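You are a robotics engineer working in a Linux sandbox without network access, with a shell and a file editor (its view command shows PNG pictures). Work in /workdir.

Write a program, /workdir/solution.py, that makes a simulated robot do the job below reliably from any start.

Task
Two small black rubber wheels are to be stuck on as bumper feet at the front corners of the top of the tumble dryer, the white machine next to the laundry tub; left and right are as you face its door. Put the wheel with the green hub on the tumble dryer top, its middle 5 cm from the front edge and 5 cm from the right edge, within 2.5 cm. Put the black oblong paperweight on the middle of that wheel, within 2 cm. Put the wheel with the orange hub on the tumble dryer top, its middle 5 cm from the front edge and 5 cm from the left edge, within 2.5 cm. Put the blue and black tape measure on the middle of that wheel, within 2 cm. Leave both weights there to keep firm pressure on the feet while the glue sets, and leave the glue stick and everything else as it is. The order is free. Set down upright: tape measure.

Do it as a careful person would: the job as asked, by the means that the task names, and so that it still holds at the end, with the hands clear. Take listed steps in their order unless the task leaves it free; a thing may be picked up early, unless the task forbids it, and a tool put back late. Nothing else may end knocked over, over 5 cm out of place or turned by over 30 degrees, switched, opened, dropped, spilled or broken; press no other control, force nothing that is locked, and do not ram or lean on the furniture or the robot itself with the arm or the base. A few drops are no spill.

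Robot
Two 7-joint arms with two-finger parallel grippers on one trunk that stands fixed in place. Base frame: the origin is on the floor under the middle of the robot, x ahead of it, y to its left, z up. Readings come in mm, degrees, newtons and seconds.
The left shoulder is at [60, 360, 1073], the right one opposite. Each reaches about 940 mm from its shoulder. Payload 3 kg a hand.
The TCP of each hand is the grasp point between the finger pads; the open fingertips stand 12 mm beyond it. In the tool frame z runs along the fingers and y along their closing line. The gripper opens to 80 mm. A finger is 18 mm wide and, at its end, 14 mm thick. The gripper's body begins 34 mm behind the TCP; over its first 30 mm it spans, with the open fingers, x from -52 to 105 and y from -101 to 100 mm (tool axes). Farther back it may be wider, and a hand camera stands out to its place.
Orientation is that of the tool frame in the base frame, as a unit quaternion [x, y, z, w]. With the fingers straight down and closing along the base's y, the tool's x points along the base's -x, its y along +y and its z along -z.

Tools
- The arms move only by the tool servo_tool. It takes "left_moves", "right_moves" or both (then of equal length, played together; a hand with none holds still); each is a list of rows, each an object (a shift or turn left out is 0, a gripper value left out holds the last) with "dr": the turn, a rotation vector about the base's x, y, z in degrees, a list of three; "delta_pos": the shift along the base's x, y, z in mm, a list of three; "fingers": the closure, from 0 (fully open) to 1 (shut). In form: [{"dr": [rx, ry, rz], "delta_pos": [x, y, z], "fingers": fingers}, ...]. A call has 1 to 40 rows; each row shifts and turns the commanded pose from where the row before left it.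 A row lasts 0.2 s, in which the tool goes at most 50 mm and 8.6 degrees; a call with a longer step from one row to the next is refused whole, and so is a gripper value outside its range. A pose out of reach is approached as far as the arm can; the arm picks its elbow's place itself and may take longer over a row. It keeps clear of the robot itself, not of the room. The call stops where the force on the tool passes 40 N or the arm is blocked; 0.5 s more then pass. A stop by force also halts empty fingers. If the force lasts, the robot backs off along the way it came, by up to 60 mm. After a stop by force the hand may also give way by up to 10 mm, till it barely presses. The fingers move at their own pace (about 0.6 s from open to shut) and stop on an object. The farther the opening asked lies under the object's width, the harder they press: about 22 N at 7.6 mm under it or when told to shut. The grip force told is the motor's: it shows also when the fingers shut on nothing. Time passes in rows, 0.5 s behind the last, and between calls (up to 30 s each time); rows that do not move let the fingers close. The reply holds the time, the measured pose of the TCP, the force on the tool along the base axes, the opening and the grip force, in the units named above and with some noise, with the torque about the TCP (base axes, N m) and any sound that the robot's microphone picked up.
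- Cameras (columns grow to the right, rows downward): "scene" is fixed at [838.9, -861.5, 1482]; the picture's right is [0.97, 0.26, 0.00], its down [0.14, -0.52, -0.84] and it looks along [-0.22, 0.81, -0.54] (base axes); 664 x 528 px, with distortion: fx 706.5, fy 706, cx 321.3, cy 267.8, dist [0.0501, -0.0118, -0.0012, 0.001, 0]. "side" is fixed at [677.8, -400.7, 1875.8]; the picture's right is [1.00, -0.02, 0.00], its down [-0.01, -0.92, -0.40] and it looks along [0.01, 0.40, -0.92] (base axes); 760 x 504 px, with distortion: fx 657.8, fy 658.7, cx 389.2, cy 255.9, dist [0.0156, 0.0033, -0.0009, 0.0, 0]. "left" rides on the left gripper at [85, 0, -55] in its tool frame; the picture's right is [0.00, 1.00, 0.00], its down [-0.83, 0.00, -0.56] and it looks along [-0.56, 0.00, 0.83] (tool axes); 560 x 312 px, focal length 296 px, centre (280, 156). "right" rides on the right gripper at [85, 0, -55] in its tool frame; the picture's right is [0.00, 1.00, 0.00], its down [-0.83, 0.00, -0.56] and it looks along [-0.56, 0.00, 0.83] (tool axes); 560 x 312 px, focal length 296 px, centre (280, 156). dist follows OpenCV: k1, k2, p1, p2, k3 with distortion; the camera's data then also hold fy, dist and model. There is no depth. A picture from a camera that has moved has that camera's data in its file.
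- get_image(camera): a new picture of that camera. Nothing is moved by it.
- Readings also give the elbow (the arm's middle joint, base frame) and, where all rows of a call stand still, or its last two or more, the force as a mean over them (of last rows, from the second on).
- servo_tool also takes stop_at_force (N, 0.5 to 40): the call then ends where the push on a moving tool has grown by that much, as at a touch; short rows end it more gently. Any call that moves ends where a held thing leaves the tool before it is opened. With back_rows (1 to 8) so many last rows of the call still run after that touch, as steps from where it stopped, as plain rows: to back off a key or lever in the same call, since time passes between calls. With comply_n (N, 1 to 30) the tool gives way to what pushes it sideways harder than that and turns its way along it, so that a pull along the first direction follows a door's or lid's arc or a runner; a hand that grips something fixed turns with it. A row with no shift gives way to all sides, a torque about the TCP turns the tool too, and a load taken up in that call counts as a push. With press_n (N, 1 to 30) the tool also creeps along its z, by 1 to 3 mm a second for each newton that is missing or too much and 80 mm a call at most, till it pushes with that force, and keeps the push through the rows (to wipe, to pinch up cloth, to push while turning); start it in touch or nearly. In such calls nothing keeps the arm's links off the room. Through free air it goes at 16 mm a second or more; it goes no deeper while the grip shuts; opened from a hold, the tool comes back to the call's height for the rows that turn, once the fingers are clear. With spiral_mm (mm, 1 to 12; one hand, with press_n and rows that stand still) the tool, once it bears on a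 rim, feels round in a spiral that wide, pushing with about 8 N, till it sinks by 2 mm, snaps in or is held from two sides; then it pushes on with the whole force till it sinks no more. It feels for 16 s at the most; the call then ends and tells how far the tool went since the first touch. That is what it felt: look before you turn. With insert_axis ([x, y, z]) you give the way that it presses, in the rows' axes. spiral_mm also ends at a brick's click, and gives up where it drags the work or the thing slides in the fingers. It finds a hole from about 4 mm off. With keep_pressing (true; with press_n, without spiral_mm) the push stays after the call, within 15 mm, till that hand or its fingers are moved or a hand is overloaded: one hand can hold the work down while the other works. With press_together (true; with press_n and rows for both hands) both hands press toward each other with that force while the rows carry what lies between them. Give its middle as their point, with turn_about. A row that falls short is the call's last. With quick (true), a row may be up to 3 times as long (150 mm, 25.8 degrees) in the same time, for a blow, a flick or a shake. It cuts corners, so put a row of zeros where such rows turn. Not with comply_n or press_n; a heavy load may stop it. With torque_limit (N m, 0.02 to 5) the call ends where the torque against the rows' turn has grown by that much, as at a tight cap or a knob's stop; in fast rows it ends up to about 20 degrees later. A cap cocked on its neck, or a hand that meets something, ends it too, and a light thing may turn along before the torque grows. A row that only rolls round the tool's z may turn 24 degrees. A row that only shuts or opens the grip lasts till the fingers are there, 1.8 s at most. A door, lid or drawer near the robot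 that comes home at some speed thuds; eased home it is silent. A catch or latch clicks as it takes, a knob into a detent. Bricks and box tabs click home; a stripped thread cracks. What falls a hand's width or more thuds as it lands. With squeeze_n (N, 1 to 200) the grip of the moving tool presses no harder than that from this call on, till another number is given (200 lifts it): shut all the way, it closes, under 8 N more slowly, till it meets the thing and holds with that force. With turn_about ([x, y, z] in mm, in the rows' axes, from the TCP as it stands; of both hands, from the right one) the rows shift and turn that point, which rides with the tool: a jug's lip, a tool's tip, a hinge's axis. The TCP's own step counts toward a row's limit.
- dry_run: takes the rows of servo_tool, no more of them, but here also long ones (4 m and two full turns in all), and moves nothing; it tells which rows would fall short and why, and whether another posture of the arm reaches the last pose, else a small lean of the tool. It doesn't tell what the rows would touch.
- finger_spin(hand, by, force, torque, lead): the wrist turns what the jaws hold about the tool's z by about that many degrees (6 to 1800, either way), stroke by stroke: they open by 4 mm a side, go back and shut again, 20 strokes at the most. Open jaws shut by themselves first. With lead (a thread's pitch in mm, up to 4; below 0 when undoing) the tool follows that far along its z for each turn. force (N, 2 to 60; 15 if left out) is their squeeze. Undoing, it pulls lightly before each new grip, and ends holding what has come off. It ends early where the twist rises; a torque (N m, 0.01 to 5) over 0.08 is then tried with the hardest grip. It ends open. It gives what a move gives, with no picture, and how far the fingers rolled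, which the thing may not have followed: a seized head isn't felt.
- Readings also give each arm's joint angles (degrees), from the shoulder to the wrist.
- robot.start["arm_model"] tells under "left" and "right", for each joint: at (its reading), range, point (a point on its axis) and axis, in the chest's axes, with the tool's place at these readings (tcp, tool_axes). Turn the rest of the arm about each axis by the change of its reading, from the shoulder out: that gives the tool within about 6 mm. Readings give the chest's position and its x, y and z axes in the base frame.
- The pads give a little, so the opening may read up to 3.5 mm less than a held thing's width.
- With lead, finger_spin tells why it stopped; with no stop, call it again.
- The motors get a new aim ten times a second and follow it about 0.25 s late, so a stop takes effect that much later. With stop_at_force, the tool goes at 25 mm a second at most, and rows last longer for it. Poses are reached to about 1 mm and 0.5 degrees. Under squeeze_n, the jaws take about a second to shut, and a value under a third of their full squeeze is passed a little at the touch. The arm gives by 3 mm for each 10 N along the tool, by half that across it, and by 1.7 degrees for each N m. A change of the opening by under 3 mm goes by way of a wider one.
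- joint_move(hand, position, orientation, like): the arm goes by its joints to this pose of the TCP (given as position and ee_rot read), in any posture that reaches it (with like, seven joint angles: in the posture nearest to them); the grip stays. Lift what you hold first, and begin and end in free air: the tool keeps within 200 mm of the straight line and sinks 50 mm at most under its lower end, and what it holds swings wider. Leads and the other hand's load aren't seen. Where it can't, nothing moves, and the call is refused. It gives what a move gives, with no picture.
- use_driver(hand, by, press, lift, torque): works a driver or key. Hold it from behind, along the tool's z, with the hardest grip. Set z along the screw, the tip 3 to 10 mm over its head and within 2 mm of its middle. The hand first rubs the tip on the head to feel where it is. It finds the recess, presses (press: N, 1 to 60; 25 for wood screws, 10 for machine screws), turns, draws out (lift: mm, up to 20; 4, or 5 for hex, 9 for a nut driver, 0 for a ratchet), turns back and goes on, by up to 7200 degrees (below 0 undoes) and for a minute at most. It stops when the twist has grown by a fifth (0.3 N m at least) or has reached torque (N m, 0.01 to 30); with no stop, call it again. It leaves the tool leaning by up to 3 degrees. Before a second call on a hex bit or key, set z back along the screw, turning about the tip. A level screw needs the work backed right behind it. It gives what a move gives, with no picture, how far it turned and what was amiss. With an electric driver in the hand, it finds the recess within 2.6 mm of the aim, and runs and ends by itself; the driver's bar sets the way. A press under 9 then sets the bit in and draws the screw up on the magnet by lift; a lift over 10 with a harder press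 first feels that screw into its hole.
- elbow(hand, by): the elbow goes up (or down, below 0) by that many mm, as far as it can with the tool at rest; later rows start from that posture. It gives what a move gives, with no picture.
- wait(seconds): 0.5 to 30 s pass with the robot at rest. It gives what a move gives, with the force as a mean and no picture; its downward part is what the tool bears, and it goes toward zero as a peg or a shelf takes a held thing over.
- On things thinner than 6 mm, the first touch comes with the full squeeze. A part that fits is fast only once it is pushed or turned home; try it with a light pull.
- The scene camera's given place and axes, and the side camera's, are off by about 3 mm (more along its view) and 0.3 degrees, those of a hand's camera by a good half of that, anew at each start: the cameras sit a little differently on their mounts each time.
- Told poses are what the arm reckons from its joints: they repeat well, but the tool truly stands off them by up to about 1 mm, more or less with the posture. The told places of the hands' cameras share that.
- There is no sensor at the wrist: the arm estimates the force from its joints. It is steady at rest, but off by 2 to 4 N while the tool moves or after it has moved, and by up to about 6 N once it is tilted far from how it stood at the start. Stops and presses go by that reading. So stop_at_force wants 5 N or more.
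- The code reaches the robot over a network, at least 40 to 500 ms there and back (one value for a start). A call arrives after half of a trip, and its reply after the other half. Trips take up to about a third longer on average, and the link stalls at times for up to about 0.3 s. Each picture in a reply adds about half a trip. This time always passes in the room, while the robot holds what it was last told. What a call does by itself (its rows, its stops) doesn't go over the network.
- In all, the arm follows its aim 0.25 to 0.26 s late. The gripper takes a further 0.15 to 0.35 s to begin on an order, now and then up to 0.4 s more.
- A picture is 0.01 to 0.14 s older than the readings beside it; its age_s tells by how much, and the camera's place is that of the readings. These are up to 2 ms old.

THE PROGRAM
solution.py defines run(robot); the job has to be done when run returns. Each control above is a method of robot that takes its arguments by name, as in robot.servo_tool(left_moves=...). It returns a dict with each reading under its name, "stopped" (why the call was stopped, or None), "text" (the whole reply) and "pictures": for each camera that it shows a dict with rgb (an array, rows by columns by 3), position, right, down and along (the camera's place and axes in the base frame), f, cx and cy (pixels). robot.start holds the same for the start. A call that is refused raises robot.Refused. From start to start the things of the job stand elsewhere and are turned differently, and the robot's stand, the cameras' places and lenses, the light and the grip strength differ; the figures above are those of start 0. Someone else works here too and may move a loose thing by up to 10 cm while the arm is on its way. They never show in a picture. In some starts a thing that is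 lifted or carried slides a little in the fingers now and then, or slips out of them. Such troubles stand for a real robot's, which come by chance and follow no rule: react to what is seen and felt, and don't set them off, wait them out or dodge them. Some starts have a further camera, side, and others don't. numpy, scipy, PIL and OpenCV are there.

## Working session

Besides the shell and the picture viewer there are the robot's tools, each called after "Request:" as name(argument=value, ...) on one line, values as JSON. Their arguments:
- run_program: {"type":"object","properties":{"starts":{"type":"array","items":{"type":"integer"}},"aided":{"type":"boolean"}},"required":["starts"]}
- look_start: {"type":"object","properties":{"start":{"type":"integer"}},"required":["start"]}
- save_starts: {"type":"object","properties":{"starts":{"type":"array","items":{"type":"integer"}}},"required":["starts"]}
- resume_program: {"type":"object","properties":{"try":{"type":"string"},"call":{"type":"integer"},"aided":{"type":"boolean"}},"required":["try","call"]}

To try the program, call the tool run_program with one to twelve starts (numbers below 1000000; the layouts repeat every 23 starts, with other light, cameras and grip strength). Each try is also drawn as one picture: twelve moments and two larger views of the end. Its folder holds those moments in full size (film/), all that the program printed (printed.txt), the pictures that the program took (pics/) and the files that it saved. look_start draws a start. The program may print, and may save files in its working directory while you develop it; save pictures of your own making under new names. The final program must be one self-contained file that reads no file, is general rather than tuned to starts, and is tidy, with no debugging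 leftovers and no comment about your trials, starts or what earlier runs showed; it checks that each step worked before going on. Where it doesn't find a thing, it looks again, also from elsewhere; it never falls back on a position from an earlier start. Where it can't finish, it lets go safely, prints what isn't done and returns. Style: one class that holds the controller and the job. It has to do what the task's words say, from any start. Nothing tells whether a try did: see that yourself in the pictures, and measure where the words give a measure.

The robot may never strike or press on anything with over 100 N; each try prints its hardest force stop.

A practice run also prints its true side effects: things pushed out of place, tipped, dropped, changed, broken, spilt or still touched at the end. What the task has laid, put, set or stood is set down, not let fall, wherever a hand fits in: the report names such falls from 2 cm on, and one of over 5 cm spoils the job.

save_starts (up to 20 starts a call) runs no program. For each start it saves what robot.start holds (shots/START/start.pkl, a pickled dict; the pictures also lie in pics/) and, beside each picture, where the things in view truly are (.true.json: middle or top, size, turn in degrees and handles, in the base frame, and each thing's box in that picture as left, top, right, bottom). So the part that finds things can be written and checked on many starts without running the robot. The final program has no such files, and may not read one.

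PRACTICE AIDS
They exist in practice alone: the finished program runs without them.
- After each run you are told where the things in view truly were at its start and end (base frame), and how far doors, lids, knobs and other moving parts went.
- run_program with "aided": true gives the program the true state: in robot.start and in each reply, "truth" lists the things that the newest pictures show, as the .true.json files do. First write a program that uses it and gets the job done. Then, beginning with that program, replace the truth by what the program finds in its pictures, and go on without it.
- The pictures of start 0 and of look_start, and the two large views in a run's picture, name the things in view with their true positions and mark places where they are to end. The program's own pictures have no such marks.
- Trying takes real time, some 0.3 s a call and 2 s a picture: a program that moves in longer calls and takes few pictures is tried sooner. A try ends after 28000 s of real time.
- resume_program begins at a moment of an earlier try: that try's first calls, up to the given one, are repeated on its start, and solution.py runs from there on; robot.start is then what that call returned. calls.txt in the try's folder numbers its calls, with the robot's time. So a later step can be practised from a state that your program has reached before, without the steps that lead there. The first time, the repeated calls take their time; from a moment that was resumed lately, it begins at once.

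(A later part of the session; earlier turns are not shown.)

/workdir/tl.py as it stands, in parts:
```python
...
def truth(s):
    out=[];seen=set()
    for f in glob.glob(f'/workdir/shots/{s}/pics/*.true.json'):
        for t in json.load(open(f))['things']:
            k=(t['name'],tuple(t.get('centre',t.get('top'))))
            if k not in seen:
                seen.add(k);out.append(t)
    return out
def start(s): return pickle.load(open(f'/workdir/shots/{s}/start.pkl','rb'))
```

```bash
cd /workdir && ls && cat base.py && cat vis.py && cat tl.py
```

```text
base.py
carve.py
p.sh
pics
runs
sheet.py
shots
solution.py
start0
t1.py
t2.py
tl.py
v
vis.py
import numpy as np, pickle, time
from scipy.spatial.transform import Rotation as Rot
def ori(yaw,tilt):
    return Rot.from_euler('z',yaw,degrees=True)*Rot.from_euler('y',-tilt,degrees=True)*Rot.from_quat([1,0,0,0])
class B:
    def __init__(s,robot):
        s.r=robot; s.last=robot.start; s.log=[]
    def pose(s,a): return np.array(s.last[a+'_position'],float),Rot.from_quat(s.last[a+'_ee_rot'])
    def rows(s,p0,R0,p,R,step=45,turn=8,n=None):
        dp=np.array(p,float)-p0; dr=(R*R0.inv()).as_rotvec(degrees=True)
        n=n or max(1,int(np.ceil(max(np.linalg.norm(dp)/step,np.linalg.norm(dr)/turn))))
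        return [dict(delta_pos=list(dp/n),dr=list(dr/n)) for _ in range(n)]
    def servo(s,**k):
        s.last=s.r.servo_tool(**k); return s.last
    def go(s,a,p,R,step=45,**k):
        s.servo(**{a+'_moves':s.rows(*s.pose(a),p,R,step)},**k)
        q,Q=s.pose(a)
        print('go',a,np.round(p,1),'err',np.round(q-p,1),round(np.degrees((Q*R.inv()).magnitude()),2),s.last['stopped'],'F',s.last[a+'_contact_force'],'q',s.last[a+'_joint angles'],'el',s.last[a+'_elbow'],'t',s.last['time'])
    def grip(s,a,v,**k):
        s.servo(**{a+'_moves':[dict(fingers=v)]},**k)
        print('grip',a,v,s.last[a+'_gripper_width'],s.last[a+'_grasp_force'],s.last['stopped'],s.last[a+'_contact_force'])
    def pic(s,c,tag=''):
        r=s.r.get_image(camera=c); s.log.append((tag,c,{k:v for k,v in r.items()})); return r
    def save(s): pickle.dump(s.log,open('log.pkl','wb'))
    def roll(s):
        s.servo(left_moves=[dict(dr=[0,0,-7.5],delta_pos=list((np.array([600,230,1160])-s.pose('left')[0])/24))]*24,right_moves=[dict(dr=[0,0,7.5],delta_pos=list((np.array([600,-230,1160])-s.pose('right')[0])/24))]*24)
    def both(s,pl,Rl,pr,Rr):
        n=max(len(s.rows(*s.pose('left'),pl,Rl)),len(s.rows(*s.pose('right'),pr,Rr)))
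        s.servo(left_moves=s.rows(*s.pose('left'),pl,Rl,n=n),right_moves=s.rows(*s.pose('right'),pr,Rr,n=n))
import itertools
import cv2
import numpy as np
from scipy.optimize import minimize
from scipy.spatial.transform import Rotation

def ring(radius, count=20):
    a = np.arange(count) * 2 * np.pi / count
    return radius * np.c_[np.cos(a), np.sin(a)]

def wheel_shape(r=18,h=6):
    return np.array([[x, y, z] for x, y in ring(r) for z in (-h, h)])

def paperweight_shape(r=7,L=35,W=17.5,H=14):
    ball = np.array([d for d in itertools.product((0, 0.5, 1), repeat=3) if max(d) == 1])
    ball = r * ball / np.linalg.norm(ball, axis=1)[:, None]
    octant = ball + np.array([L, W, H]) - r
    return np.vstack([octant * s for s in itertools.product((-1, 1), repeat=3)])

def tape_shape(r=33.5,t=13.5,fx=35,rd=26,td=15.5,zc=0,fz=30):
    side = np.vstack([ring(r)+[0,zc], [[x, z] for x, z in ((fx, -fz), (-fx, -fz), (fx-3, -33.5), (3-fx, -33.5))]])
    return np.array([[x, s * y, z] for profile, y in ((side, t), (ring(rd)+[0,zc], td)) for x, z in profile for s in (-1, 1)])

def project(view, points):
    local = (points - view["position"]) @ view["axes"].T
    return view["f"] * local[..., :2] / np.maximum(local[..., 2:], 1.0) + (view["cx"], view["cy"])

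def corners(low, high):
    return np.array(list(itertools.product(*zip(low, high))), float)

def make_view(reply, arm):
    view = dict(reply["pictures"][arm])
    view["axes"] = np.array([view["right"], view["down"], view["along"]])
    rgb = cv2.GaussianBlur(view["rgb"].astype(np.float32), (0, 0), 0.8)
    hidden = np.zeros(rgb.shape[:2], np.uint8)
    tcp, turn = np.array(reply[arm + "_position"]), Rotation.from_quat(reply[arm + "_ee_rot"])
    half = reply[arm + "_gripper_width"] / 2
    for side in (-1, 1):
        finger = np.vstack([corners((-11, half - 2, -10), (11, half + 16, 14)), corners((-13, half, -34), (13, half + 30, -12))]) * (1, side, 1)
        cv2.fillConvexPoly(hidden, cv2.convexHull(project(view, tcp + turn.apply(finger)).astype(np.int32)), 1)
    bright = rgb[hidden == 0]
    white = np.median(bright[bright.min(axis=1) >= np.median(bright.min(axis=1))], axis=0)
    view["rgb"] = rgb / white
    view["rgb"][hidden > 0] = np.nan
    view["shade"] = view["rgb"].min(axis=2).astype(np.float32)
    return view

def sample(image, pixels):
    return cv2.remap(image, pixels.astype(np.float32), None, cv2.INTER_LINEAR, borderValue=(np.nan,) * 3)

def outline(view, points, count=80):
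    hull = cv2.convexHull(project(view, points).astype(np.float32))[:, 0]
    steps = np.roll(hull, -1, axis=0) - hull
    lengths = np.linalg.norm(steps, axis=1) + 1e-6
    ends = np.cumsum(lengths)
    at = (np.arange(count) + 0.5) / count * ends[-1]
    k = np.searchsorted(ends, at)
    tangent = steps[k] / lengths[k, None]
    return hull[k] + tangent * (at - ends[k] + lengths[k])[:, None], tangent[:, ::-1] * (1, -1)

def contrast(views, points, probe=1.5):
    rises = []
    for view in views:
        rim, outward = outline(view, points)
        reach = max(1.5, probe * view["f"] / np.linalg.norm(points[0] - view["position"]))
        inside, outside, beyond = sample(view["shade"], rim + np.array([-reach, reach, reach + 3])[:, None, None] * outward)
        rises.append(1.5 * (outside - inside) / (np.maximum(outside, beyond) + 0.1))
    rises = np.concatenate(rises)
    rises = rises[np.isfinite(rises)]
    return np.tanh(rises).sum() / max(len(rises), 20)

def fit(views, shape, centre, turn, freedoms, steps=(6, 2.5, 0.8)):
    freedoms = np.array(freedoms, float)
    def moved(amounts):
        change = amounts @ freedoms
        return centre + change[:3], Rotation.from_rotvec(change[3:], degrees=True) * turn
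    def misfit(amounts, probe):
        c, t = moved(amounts)
        return -contrast(views, c + t.apply(shape), probe)
    amounts = np.zeros(len(freedoms))
    for step in steps:
        simplex = amounts + np.vstack([0 * amounts, step * np.eye(len(amounts))])
        best = minimize(misfit, amounts, args=(step,), method="Nelder-Mead", options=dict(initial_simplex=simplex, xatol=step / 8, fatol=0.01))
        amounts = best.x
    return *moved(amounts), -best.fun
import json,glob,pickle,numpy as np
def truth(s):
    out=[];seen=set()
    for f in glob.glob(f'/workdir/shots/{s}/pics/*.true.json'):
        for t in json.load(open(f))['things']:
            k=(t['name'],tuple(t.get('centre',t.get('top'))))
            if k not in seen:
                seen.add(k);out.append(t)
    return out
def start(s): return pickle.load(open(f'/workdir/shots/{s}/start.pkl','rb'))
```

```bash
cd /workdir && cat solution.py | tail -40 && cat t1.py && cat sheet.py && ls runs runs/007_start2 && cat shots/0/*.true.json | head -120
```

```text
import numpy as np, pickle, time
from scipy.spatial.transform import Rotation as Rot
def ori(yaw,tilt):
    return Rot.from_euler('z',yaw,degrees=True)*Rot.from_euler('y',-tilt,degrees=True)*Rot.from_quat([1,0,0,0])
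class B:
    def __init__(s,robot):
        s.r=robot; s.last=robot.start; s.log=[]
    def pose(s,a): return np.array(s.last[a+'_position'],float),Rot.from_quat(s.last[a+'_ee_rot'])
    def rows(s,p0,R0,p,R,step=45,turn=8,n=None):
        dp=np.array(p,float)-p0; dr=(R*R0.inv()).as_rotvec(degrees=True)
        n=n or max(1,int(np.ceil(max(np.linalg.norm(dp)/step,np.linalg.norm(dr)/turn))))
        return [dict(delta_pos=list(dp/n),dr=list(dr/n)) for _ in range(n)]
    def servo(s,**k):
        s.last=s.r.servo_tool(**k); return s.last
    def go(s,a,p,R,step=45,**k):
        s.servo(**{a+'_moves':s.rows(*s.pose(a),p,R,step)},**k)
        q,Q=s.pose(a)
        print('go',a,np.round(p,1),'err',np.round(q-p,1),round(np.degrees((Q*R.inv()).magnitude()),2),s.last['stopped'],'F',s.last[a+'_contact_force'],'q',s.last[a+'_joint angles'],'el',s.last[a+'_elbow'],'t',s.last['time'])
    def grip(s,a,v,**k):
        s.servo(**{a+'_moves':[dict(fingers=v)]},**k)
        print('grip',a,v,s.last[a+'_gripper_width'],s.last[a+'_grasp_force'],s.last['stopped'],s.last[a+'_contact_force'])
    def pic(s,c,tag=''):
        r=s.r.get_image(camera=c); s.log.append((tag,c,{k:v for k,v in r.items()})); return r
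    def save(s): pickle.dump(s.log,open('log.pkl','wb'))
    def roll(s):
        s.servo(left_moves=[dict(dr=[0,0,-7.5],delta_pos=list((np.array([600,230,1160])-s.pose('left')[0])/24))]*24,right_moves=[dict(dr=[0,0,7.5],delta_pos=list((np.array([600,-230,1160])-s.pose('right')[0])/24))]*24)
    def both(s,pl,Rl,pr,Rr):
        n=max(len(s.rows(*s.pose('left'),pl,Rl)),len(s.rows(*s.pose('right'),pr,Rr)))
        s.servo(left_moves=s.rows(*s.pose('left'),pl,Rl,n=n),right_moves=s.rows(*s.pose('right'),pr,Rr,n=n))
def run(robot):
    b=B(robot); b.roll(); L=[]
    for x,z,t in ((610,1220,36),(720,1200,48)):
        b.both([x,140,z],ori(0,t),[x,-140,z],ori(0,t))
        for a in ('left','right'):
            L.append((a,{**b.last,**robot.get_image(camera=a)}))
    pickle.dump(L,open('survey.pkl','wb'))
from vis import *
import pickle,time
D={'toy wheel':[],'paperweight':[],'tape measure':[]}
for run in ('004_start0','004_start10','004_start19','005_start0','003_start22'):
    for tag,c,r in pickle.load(open(f'runs/{run}/log.pkl','rb')):
        if c not in('left','right') or tag.split()[0] not in('pre','shape','after','lift','s1'): continue
        p=r['pictures'][c];M=np.array([p['right'],p['down'],p['along']]).T@np.array([[0,1,0],[-.827,0,-.562],[-.562,0,.827]]);R=Rotation.from_matrix(M)
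        r=dict(r);r[c+'_position']=p['position']-R.apply([85,0,-55]);r[c+'_ee_rot']=R.as_quat();r[c+'_gripper_width']=34 if tag.startswith('lift') else 80
        v=make_view(r,c)
        for t in r['truth']:
            if t['name'] in D:
                px=project(v,np.array(t['centre']))
                if 60<px[0]<500 and 50<px[1]<(290 if 230<px[0]<330 else 190) and not(t['name']=='toy wheel' and tag in('after paperweight','after tape measure')): D[t['name']].append((v,np.array(t['centre']),Rotation.from_euler('z',t['yaw'],degrees=True),tag))
if __name__=='__main__':
  ims=[]
  for name,fn,p0 in (('toy wheel',wheel_shape,[18,6]),('paperweight',paperweight_shape,[7,33,16,14]),('tape measure',tape_shape,[33.5,16,35,26,18.5,0,30])):
    S=D[name][::max(1,len(D[name])//24)]; p=np.array(p0,float)
    for pr in (3,1.5,0.8,0.8):
        sh=fn(*p);P=[fit([v],sh,c,R,[[1,0,0,0,0,0],[0,1,0,0,0,0]],(3,pr)) for v,c,R,_ in S]
        res=minimize(lambda p:-np.mean([contrast([s[0]],q[0]+q[1].apply(fn(*p)),pr) for s,q in zip(S,P)]),p,method='Nelder-Mead',options=dict(initial_simplex=p+np.vstack([0*p,np.eye(len(p))]),maxfev=300));p=res.x
        print(name,len(S),p.round(1),res.fun)
    print(' off',np.mean([q[0]-s[1] for s,q in zip(S,P)],0).round(1),np.std([q[0]-s[1] for s,q in zip(S,P)],0).round(1),np.round([q[2] for q in P],2))
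    for s,q in list(zip(S,P))[1::3][:4]:
        im=np.nan_to_num(np.clip(s[0]['rgb'],0,1.2)/1.2,nan=0.5)**0.6*255;im=im.astype(np.uint8)[:,:,::-1].copy()
        for x,y in outline(s[0],q[0]+q[1].apply(fn(*p)))[0]: cv2.circle(im,(int(round(x)),int(round(y))),0,(0,255,255),-1)
        ims.append(im[:,60:500])
  cv2.imwrite('v/a.png',np.vstack([np.hstack(ims[i:i+4]) for i in (0,4,8)]))
import pickle,sys,cv2,numpy as np
def sheet(run,sel,out,cols=4,sc=0.85):
    L=pickle.load(open(run+'/log.pkl','rb'));ims=[]
    for i,(tag,c,r) in enumerate(L):
        if c in('left','right') and sel(i,tag):
            im=cv2.resize(r['pictures'][c]['rgb'][:,:,::-1],None,fx=sc,fy=sc,interpolation=cv2.INTER_AREA).copy()
            cv2.putText(im,f'{i} {tag}',(5,18),0,0.55,(0,0,255),1);ims.append(im)
    while len(ims)%cols: ims.append(ims[0]*0)
    cv2.imwrite(out,np.vstack([np.hstack(ims[i:i+cols]) for i in range(0,len(ims),cols)]))
runs:
003_start22
004_start0
004_start10
004_start19
005_start0
006_start0
007_start14
007_start17
007_start18
007_start2
007_start21
007_start35
007_start4
007_start53
007_start56
007_start9

runs/007_start2:
calls.txt
film
film.png
pics
printed.txt
solution.py
survey.pklcat: 'shots/0/*.true.json': No such file or directory
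```

```bash
cd /workdir && python3 -c "
import pickle,cv2,numpy as np
ims=[]
for s in (2,4,9,14,18):
    L=pickle.load(open(f'runs/007_start{s}/survey.pkl','rb'))
    ims.append(np.hstack([cv2.resize(r['pictures'][a]['rgb'][:,:,::-1],None,fx=.85,fy=.85,interpolation=cv2.INTER_AREA) for a,r in L]))
cv2.imwrite('v/a.png',np.vstack(ims))
ims=[]
for s in (17,21,35,53,56):
    L=pickle.load(open(f'runs/007_start{s}/survey.pkl','rb'))
    ims.append(np.hstack([cv2.resize(r['pictures'][a]['rgb'][:,:,::-1],None,fx=.85,fy=.85,interpolation=cv2.INTER_AREA) for a,r in L]))
cv2.imwrite('v/b.png',np.vstack(ims))
for a,r in L: print(a,r[a+'_position'],r[a+'_joint angles'],r[a+'_elbow'],r['time'],r['pictures'][a].keys())
from tl import *
for t in truth(0): print(t)
"; cat runs/007_start2/printed.txt; cat runs/007_start2/calls.txt
```

```text
left [610.1, 140.0, 1219.8] [19.9, -11.5, 3.9, 121.6, -21.7, 38.2, -142.8] [74.0, 349.1, 1399.0] 7.3 dict_keys(['position', 'right', 'down', 'along', 'f', 'cx', 'cy', 'age_s', 'rgb'])
right [610.1, -140.8, 1219.6] [10.1, -11.8, 12.9, 121.4, -17.5, 38.3, -145.7] [71.1, -339.0, 1399.1] 7.3 dict_keys(['position', 'right', 'down', 'along', 'f', 'cx', 'cy', 'age_s', 'rgb'])
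left [719.9, 139.8, 1200.6] [16.1, 4.7, 2.4, 110.1, -36.8, 23.0, -132.9] [163.0, 327.1, 1381.0] 9.7 dict_keys(['position', 'right', 'down', 'along', 'f', 'cx', 'cy', 'age_s', 'rgb'])
right [719.3, -139.4, 1200.7] [6.4, 4.8, 12.5, 109.9, -38.4, 23.9, -131.8] [164.0, -330.1, 1380.9] 9.7 dict_keys(['position', 'right', 'down', 'along', 'f', 'cx', 'cy', 'age_s', 'rgb'])
{'name': 'toy wheel', 'centre': [735.0, -86.0, 856.0], 'size': [36.0, 36.0, 12.0], 'yaw': -21.0, 'tilt': 0, 'foot_top_z': [850.0, 862.0], 'box': [414, 316, 437, 338]}
{'name': 'tumble dryer top', 'top': [903.0, -40.0, 850.0], 'size': [580.0, 550.0], 'yaw': -90.0}
{'name': 'paperweight', 'centre': [915.0, -253.0, 864.0], 'size': [70.0, 35.0, 28.0], 'yaw': -180.0, 'tilt': 0, 'foot_top_z': [850.0, 878.0], 'box': [524, 418, 573, 443]}
{'name': 'toy wheel', 'centre': [712.0, 25.0, 856.0], 'size': [36.0, 36.0, 12.0], 'yaw': 114.0, 'tilt': 0, 'foot_top_z': [850.0, 862.0], 'box': [398, 253, 420, 275]}
{'name': 'tape measure', 'centre': [779.0, 103.0, 883.0], 'size': [72.0, 32.0, 67.0], 'yaw': 180.0, 'tilt': 1, 'foot_top_z': [850.0, 917.0], 'box': [425, 197, 469, 231]}
{'name': 'tumble dryer water tank', 'centre': [686.0, 148.0, 768.0], 'handles': [[590.0, 150.0, 751.0]], 'moves': 'slides', 'axis': [-1.0, 0.0, 0.0], 'now': 0.0, 'shut_open': [0.0, 200.0], 'box': [340, 160, 354, 256]}
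{'name': 'tumble dryer start button', 'centre': [612.0, -295.0, 760.0], 'handles': [[610.0, -295.0, 760.0]], 'moves': 'slides', 'axis': [1.0, 0.0, 0.0], 'now': -0.0, 'shut_open': [0.0, 2.0]}
{'name': 'tumble dryer program dial', 'centre': [604.0, -35.0, 776.0], 'handles': [[602.0, -35.0, 776.0]], 'moves': 'turns', 'axis': [1.0, 0.0, 0.0], 'pivot': [614.0, -35.0, 776.0], 'now': -0.0, 'shut_open': [0.0, 315.0], 'box': [340, 298, 352, 329]}
{'name': 'tumble dryer power button', 'centre': [612.0, -190.0, 760.0], 'handles': [[610.0, -190.0, 760.0]], 'moves': 'slides', 'axis': [1.0, 0.0, 0.0], 'now': -0.0, 'shut_open': [0.0, 2.0]}
1 5.4 s servo_tool
2 7.0 s servo_tool
3 7.1 s get_image
4 7.2 s get_image
5 9.1 s servo_tool
6 9.2 s get_image
7 9.2 s get_image
```

View /workdir/v/a.png

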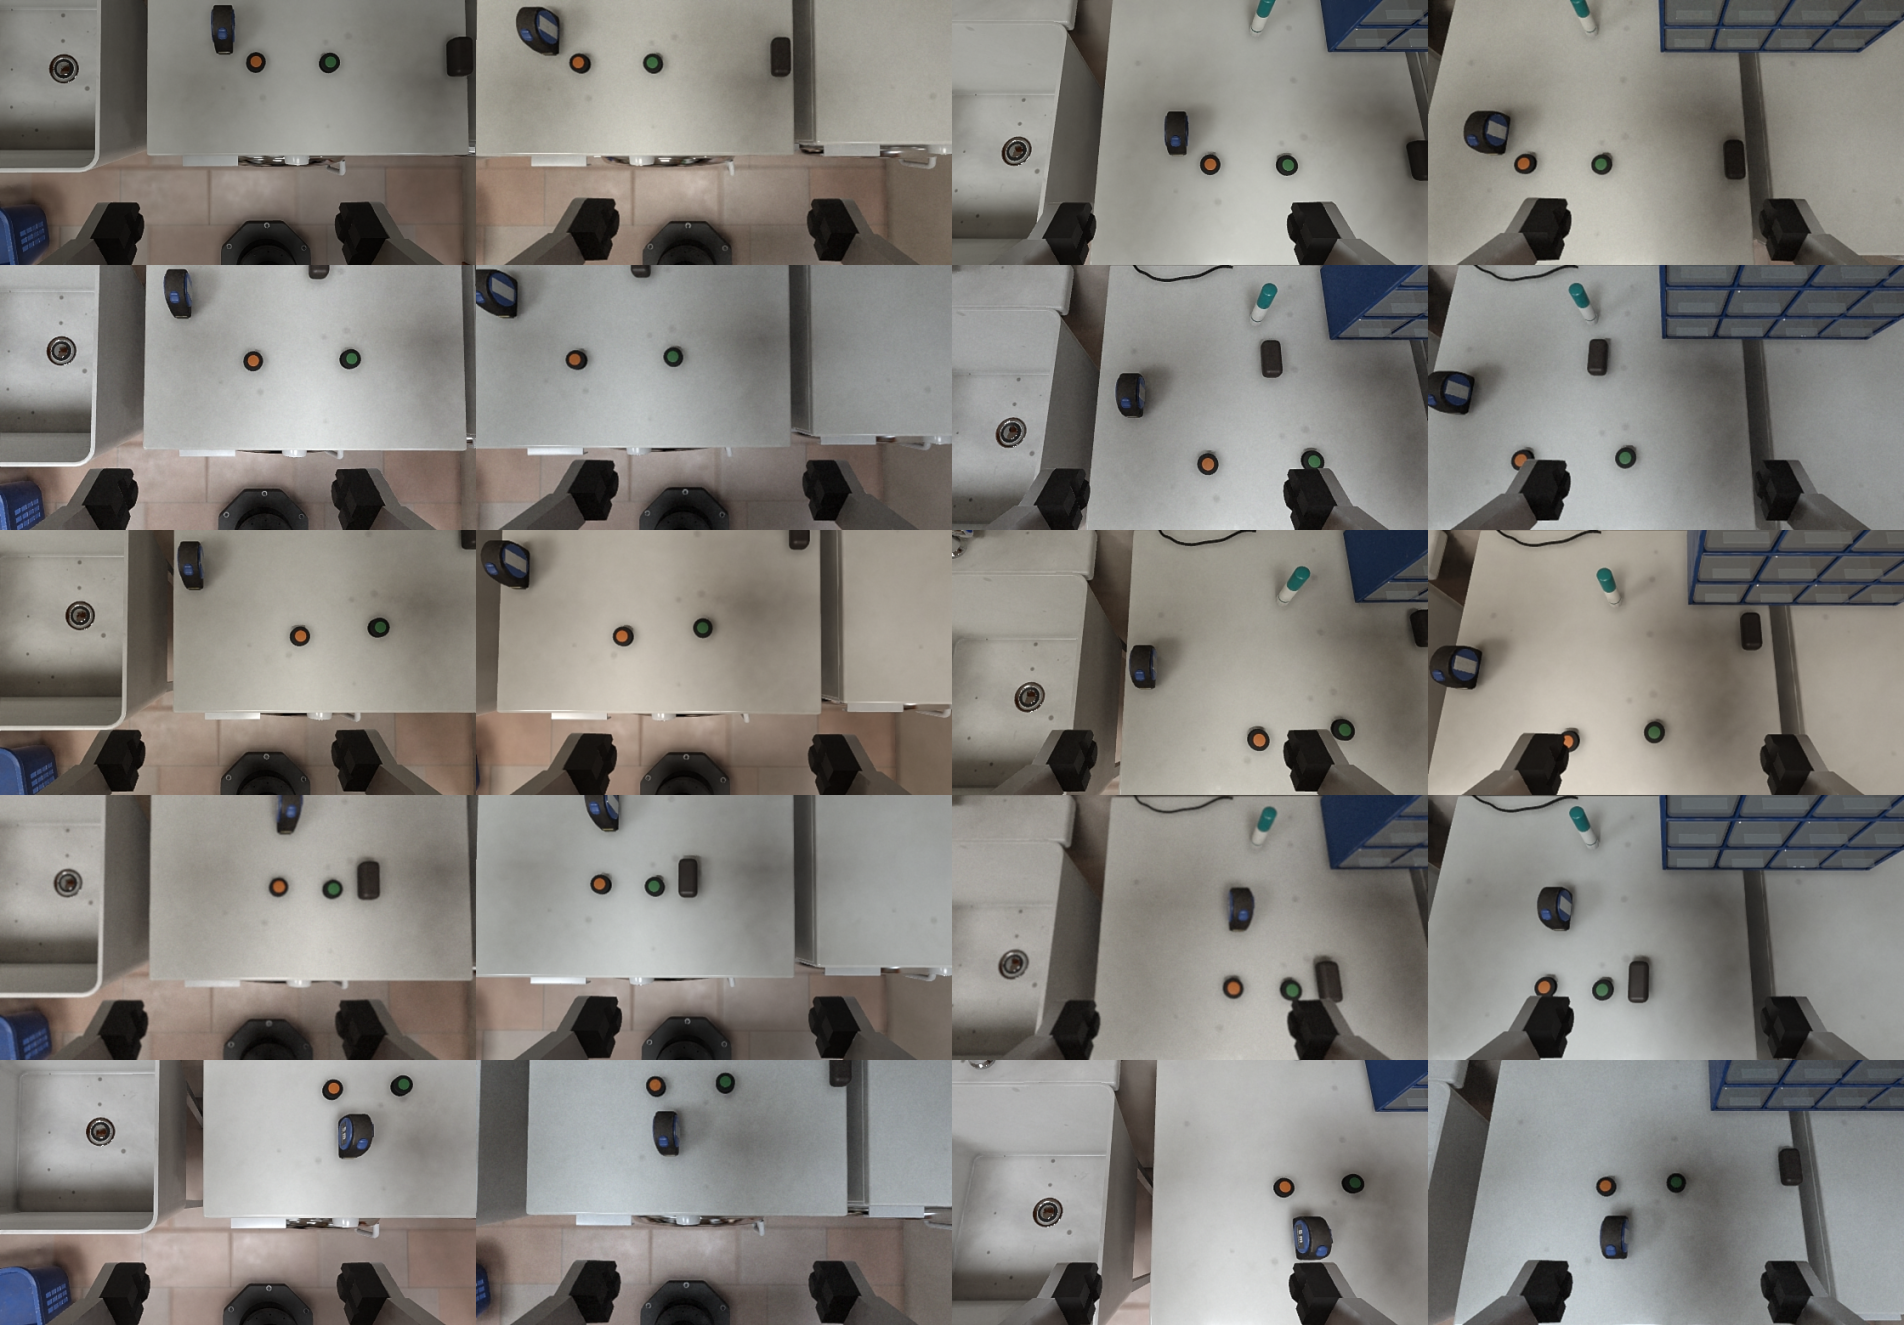

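View /workdir/v/b.png

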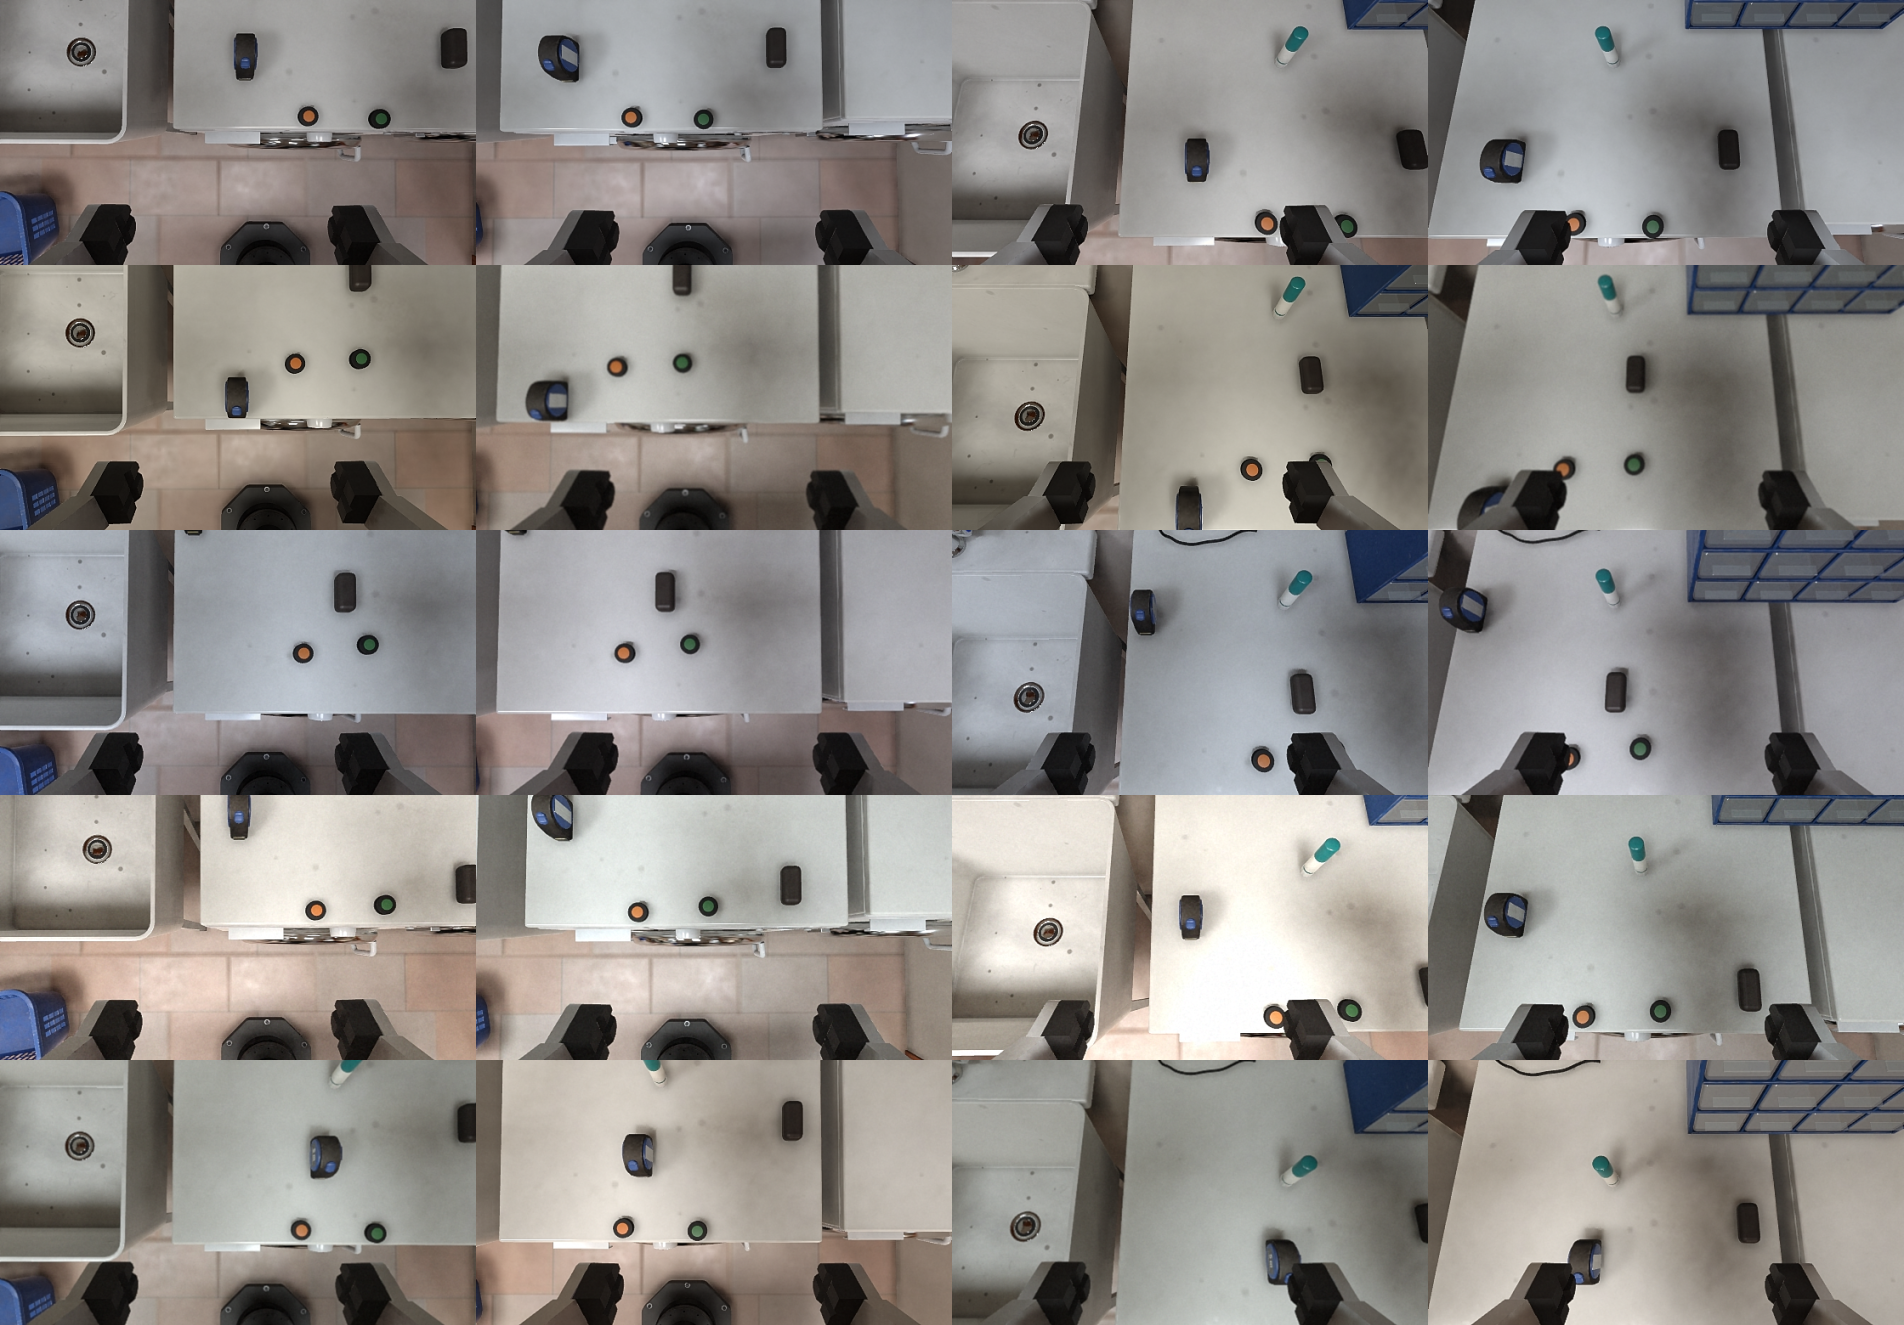

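```bash
cd /workdir && python3 -c "
from tl import *
s=start(0)
print(s.keys())
for a in ('left','right'):
    m=s['arm_model'][a]
    print(a,m if not isinstance(m,dict) else {k:v for k,v in m.items()})
print({(tuple(np.round(start(i)['chest position'])),tuple(np.round(start(i)['left_ee_rot'],1)),tuple(np.round(start(i)['right_ee_rot'],1))) for i in range(40)})
print(np.ptp([start(i)['left_position']+start(i)['right_position'] for i in range(40)],axis=0) if isinstance(s['left_position'],list) else '')
for i in range(23):
    T=truth(i); print(i,[(t['name'][:6],[int(v) for v in t.get('centre',t.get('top'))[:2]]) for t in sorted(T,key=lambda t:t['name']) if t['name'] in('toy wheel','paperweight','tape measure','tumble dryer top','glue stick')])
"; cat runs/003_start22/calls.txt | tail -3; ls -la --time-style=full-iso runs/ | head -20
```

```text
dict_keys(['stopped', 'text', 'time', 'left_position', 'left_ee_rot', 'left_contact_force', 'left_wrist_torque', 'left_gripper_width', 'left_grasp_force', 'left_joint angles', 'left_elbow', 'right_position', 'right_ee_rot', 'right_contact_force', 'right_wrist_torque', 'right_gripper_width', 'right_grasp_force', 'right_joint angles', 'right_elbow', 'chest position', 'chest axes', 'pictures', 'arm_model'])
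left {'at': [10.01, 8.32, 4.27, 103.35, -0.65, 68.35, 14.43], 'range': [[-164.0, 164.0], [-99.0, 99.0], [-164.0, 164.0], [6.0, 174.0], [-164.0, 164.0], [-33.0, 179.0], [-209.0, 119.0]], 'point': [[60.0, 360.0, 0.0], [60.0, 360.0, 0.0], [105.0, 352.1, 312.7], [184.1, 331.9, 300.8], [559.4, 235.9, 235.8], [559.4, 235.9, 235.8], [644.6, 213.9, 128.8]], 'axis': [[0.0, 0.0, -1.0], [0.1738, 0.9848, 0.0], [-0.1425, 0.0252, -0.9895], [0.2458, 0.9693, -0.0108], [-0.8999, 0.2324, 0.3689], [0.2499, 0.9683, -0.0002], [0.0001, 0.0002, 1.0]], 'slides': [False, False, False, False, False, False, False], 'tcp': [644.6, 213.9, 28.8], 'tool_axes': [[-1.0, 0.0007, 0.0001], [0.0007, 1.0, -0.0002], [-0.0001, -0.0002, -1.0]]}
right {'at': [2.58, -21.27, 4.25, 129.33, 1.71, 71.94, 6.03], 'range': [[-164.0, 164.0], [-99.0, 99.0], [-164.0, 164.0], [6.0, 174.0], [-164.0, 164.0], [-33.0, 179.0], [-209.0, 119.0]], 'point': [[60.0, -360.0, 0.0], [60.0, -360.0, 0.0], [-54.5, -365.2, 294.5], [21.8, -355.6, 324.3], [410.0, -312.2, 283.4], [410.0, -312.2, 283.4], [497.4, -302.8, 176.3]], 'axis': [[0.0, 0.0, 1.0], [-0.045, 0.999, 0.0], [-0.3624, -0.0163, 0.9319], [-0.1139, 0.9931, -0.0269], [0.9452, 0.1, -0.3107], [-0.1047, 0.9945, 0.0015], [-0.0009, 0.0014, -1.0]], 'slides': [False, False, False, False, False, False, False], 'tcp': [497.3, -302.7, 76.3], 'tool_axes': [[-1.0, 0.0003, 0.0009], [0.0003, 1.0, 0.0014], [-0.0009, 0.0014, -1.0]]}
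{((np.float64(-0.0), np.float64(0.0), np.float64(1073.0)), (np.float64(0.0), np.float64(1.0), np.float64(0.0), np.float64(0.0)), (np.float64(0.0), np.float64(1.0), np.float64(0.0), np.float64(-0.0)))}
[177.2 185.8 102.9 195.2 210.1 102.5]
0 [('paperw', [915, -253]), ('tape m', [779, 103]), ('toy wh', [735, -86]), ('toy wh', [712, 25]), ('tumble', [903, -40])]
1 [('paperw', [830, -164]), ('tape m', [905, 264]), ('toy wh', [636, -82]), ('toy wh', [646, 88]), ('tumble', [903, 10])]
2 [('paperw', [794, -261]), ('tape m', [840, 165]), ('toy wh', [786, -28]), ('toy wh', [787, 107]), ('tumble', [903, 10])]
3 [('paperw', [784, -201]), ('tape m', [838, 151]), ('toy wh', [703, -77]), ('toy wh', [687, 40]), ('tumble', [953, -40])]
4 [('paperw', [917, -11]), ('tape m', [845, 239]), ('toy wh', [734, -70]), ('toy wh', [729, 108]), ('tumble', [853, 10])]
5 [('paperw', [844, -94]), ('tape m', [808, 135]), ('toy wh', [748, -107]), ('toy wh', [731, 55]), ('tumble', [903, -40])]
6 [('paperw', [819, -242]), ('tape m', [865, 101]), ('toy wh', [861, -93]), ('toy wh', [849, 7]), ('tumble', [903, -40])]
7 [('paperw', [738, -278]), ('tape m', [862, 137]), ('toy wh', [702, -130]), ('toy wh', [692, -3]), ('tumble', [953, -90])]
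8 [('glue s', [929, -90]), ('paperw', [765, -112]), ('tape m', [803, 152]), ('toy wh', [670, -158]), ('toy wh', [656, -52]), ('tumble', [903, -90])]
9 [('glue s', [967, -40]), ('paperw', [903, -294]), ('tape m', [831, 219]), ('toy wh', [723, -120]), ('toy wh', [707, 25]), ('tumble', [853, -40])]
10 [('glue s', [867, -40]), ('paperw', [787, -280]), ('tape m', [723, -9]), ('toy wh', [589, -109]), ('toy wh', [594, 25]), ('tumble', [853, -40])]
11 [('paperw', [853, -133]), ('tape m', [926, 168]), ('toy wh', [735, -49]), ('toy wh', [746, 45]), ('tumble', [903, 10])]
12 [('paperw', [786, -53]), ('tape m', [934, 223]), ('toy wh', [693, -97]), ('toy wh', [677, 21]), ('tumble', [853, -40])]
13 [('paperw', [876, -230]), ('tape m', [752, 15]), ('toy wh', [634, -108]), ('toy wh', [638, 36]), ('tumble', [853, -40])]
14 [('paperw', [748, -92]), ('tape m', [875, 56]), ('toy wh', [734, -30]), ('toy wh', [738, 69]), ('tumble', [853, 10])]
15 [('paperw', [808, -218]), ('tape m', [780, 106]), ('toy wh', [865, -98]), ('toy wh', [881, 40]), ('tumble', [953, -40])]
16 [('paperw', [896, -294]), ('tape m', [849, 43]), ('toy wh', [712, -120]), ('toy wh', [702, 8]), ('tumble', [953, -40])]
17 [('paperw', [813, -250]), ('tape m', [793, 127]), ('toy wh', [686, -119]), ('toy wh', [690, 11]), ('tumble', [953, -40])]
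18 [('paperw', [889, -369]), ('tape m', [762, -58]), ('toy wh', [861, -160]), ('toy wh', [854, -32]), ('tumble', [903, -90])]
19 [('glue s', [921, 10]), ('paperw', [769, -212]), ('tape m', [850, 134]), ('toy wh', [658, -60]), ('toy wh', [672, 104]), ('tumble', [903, 10])]
20 [('paperw', [807, -224]), ('tape m', [863, 199]), ('toy wh', [626, -122]), ('toy wh', [626, 44]), ('tumble', [853, -40])]
21 [('paperw', [884, -84]), ('tape m', [655, 141]), ('toy wh', [725, -85]), ('toy wh', [717, 34]), ('tumble', [903, -40])]
22 [('paperw', [916, -236]), ('tape m', [816, 84]), ('toy wh', [909, -118]), ('toy wh', [894, -3]), ('tumble', [903, -40])]
18 10.0 s dry_run
19 10.1 s dry_run
20 10.2 s dry_run
total 72
drwxr-xr-x 18 agent agent 4096 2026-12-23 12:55:04.238155242 +0000 .
drwxr-xr-x  7 agent agent 4096 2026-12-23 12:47:28.214136008 +0000 ..
drwxr-xr-x  4 agent agent 4096 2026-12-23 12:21:00.266069031 +0000 003_start22
drwxr-xr-x  4 agent agent 4096 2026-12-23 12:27:07.294084511 +0000 004_start0
drwxr-xr-x  4 agent agent 4096 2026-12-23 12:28:19.014087536 +0000 004_start10
drwxr-xr-x  4 agent agent 4096 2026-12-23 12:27:18.806084997 +0000 004_start19
drwxr-xr-x  4 agent agent 4096 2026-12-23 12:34:07.266102225 +0000 005_start0
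drwxr-xr-x  4 agent agent 4096 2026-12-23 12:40:26.698118229 +0000 006_start0
drwxr-xr-x  4 agent agent 4096 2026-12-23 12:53:21.410150905 +0000 007_start14
drwxr-xr-x  4 agent agent 4096 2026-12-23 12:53:21.050150890 +0000 007_start17
drwxr-xr-x  4 agent agent 4096 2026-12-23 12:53:19.026150804 +0000 007_start18
drwxr-xr-x  4 agent agent 4096 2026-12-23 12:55:37.014156625 +0000 007_start2
drwxr-xr-x  4 agent agent 4096 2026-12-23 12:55:36.550156605 +0000 007_start21
drwxr-xr-x  4 agent agent 4096 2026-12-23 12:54:24.246153555 +0000 007_start35
drwxr-xr-x  4 agent agent 4096 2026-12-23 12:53:12.022150509 +0000 007_start4
drwxr-xr-x  4 agent agent 4096 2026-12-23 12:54:34.530153989 +0000 007_start53
drwxr-xr-x  4 agent agent 4096 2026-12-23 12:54:35.578154033 +0000 007_start56
drwxr-xr-x  4 agent agent 4096 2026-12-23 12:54:33.962153965 +0000 007_start9
```

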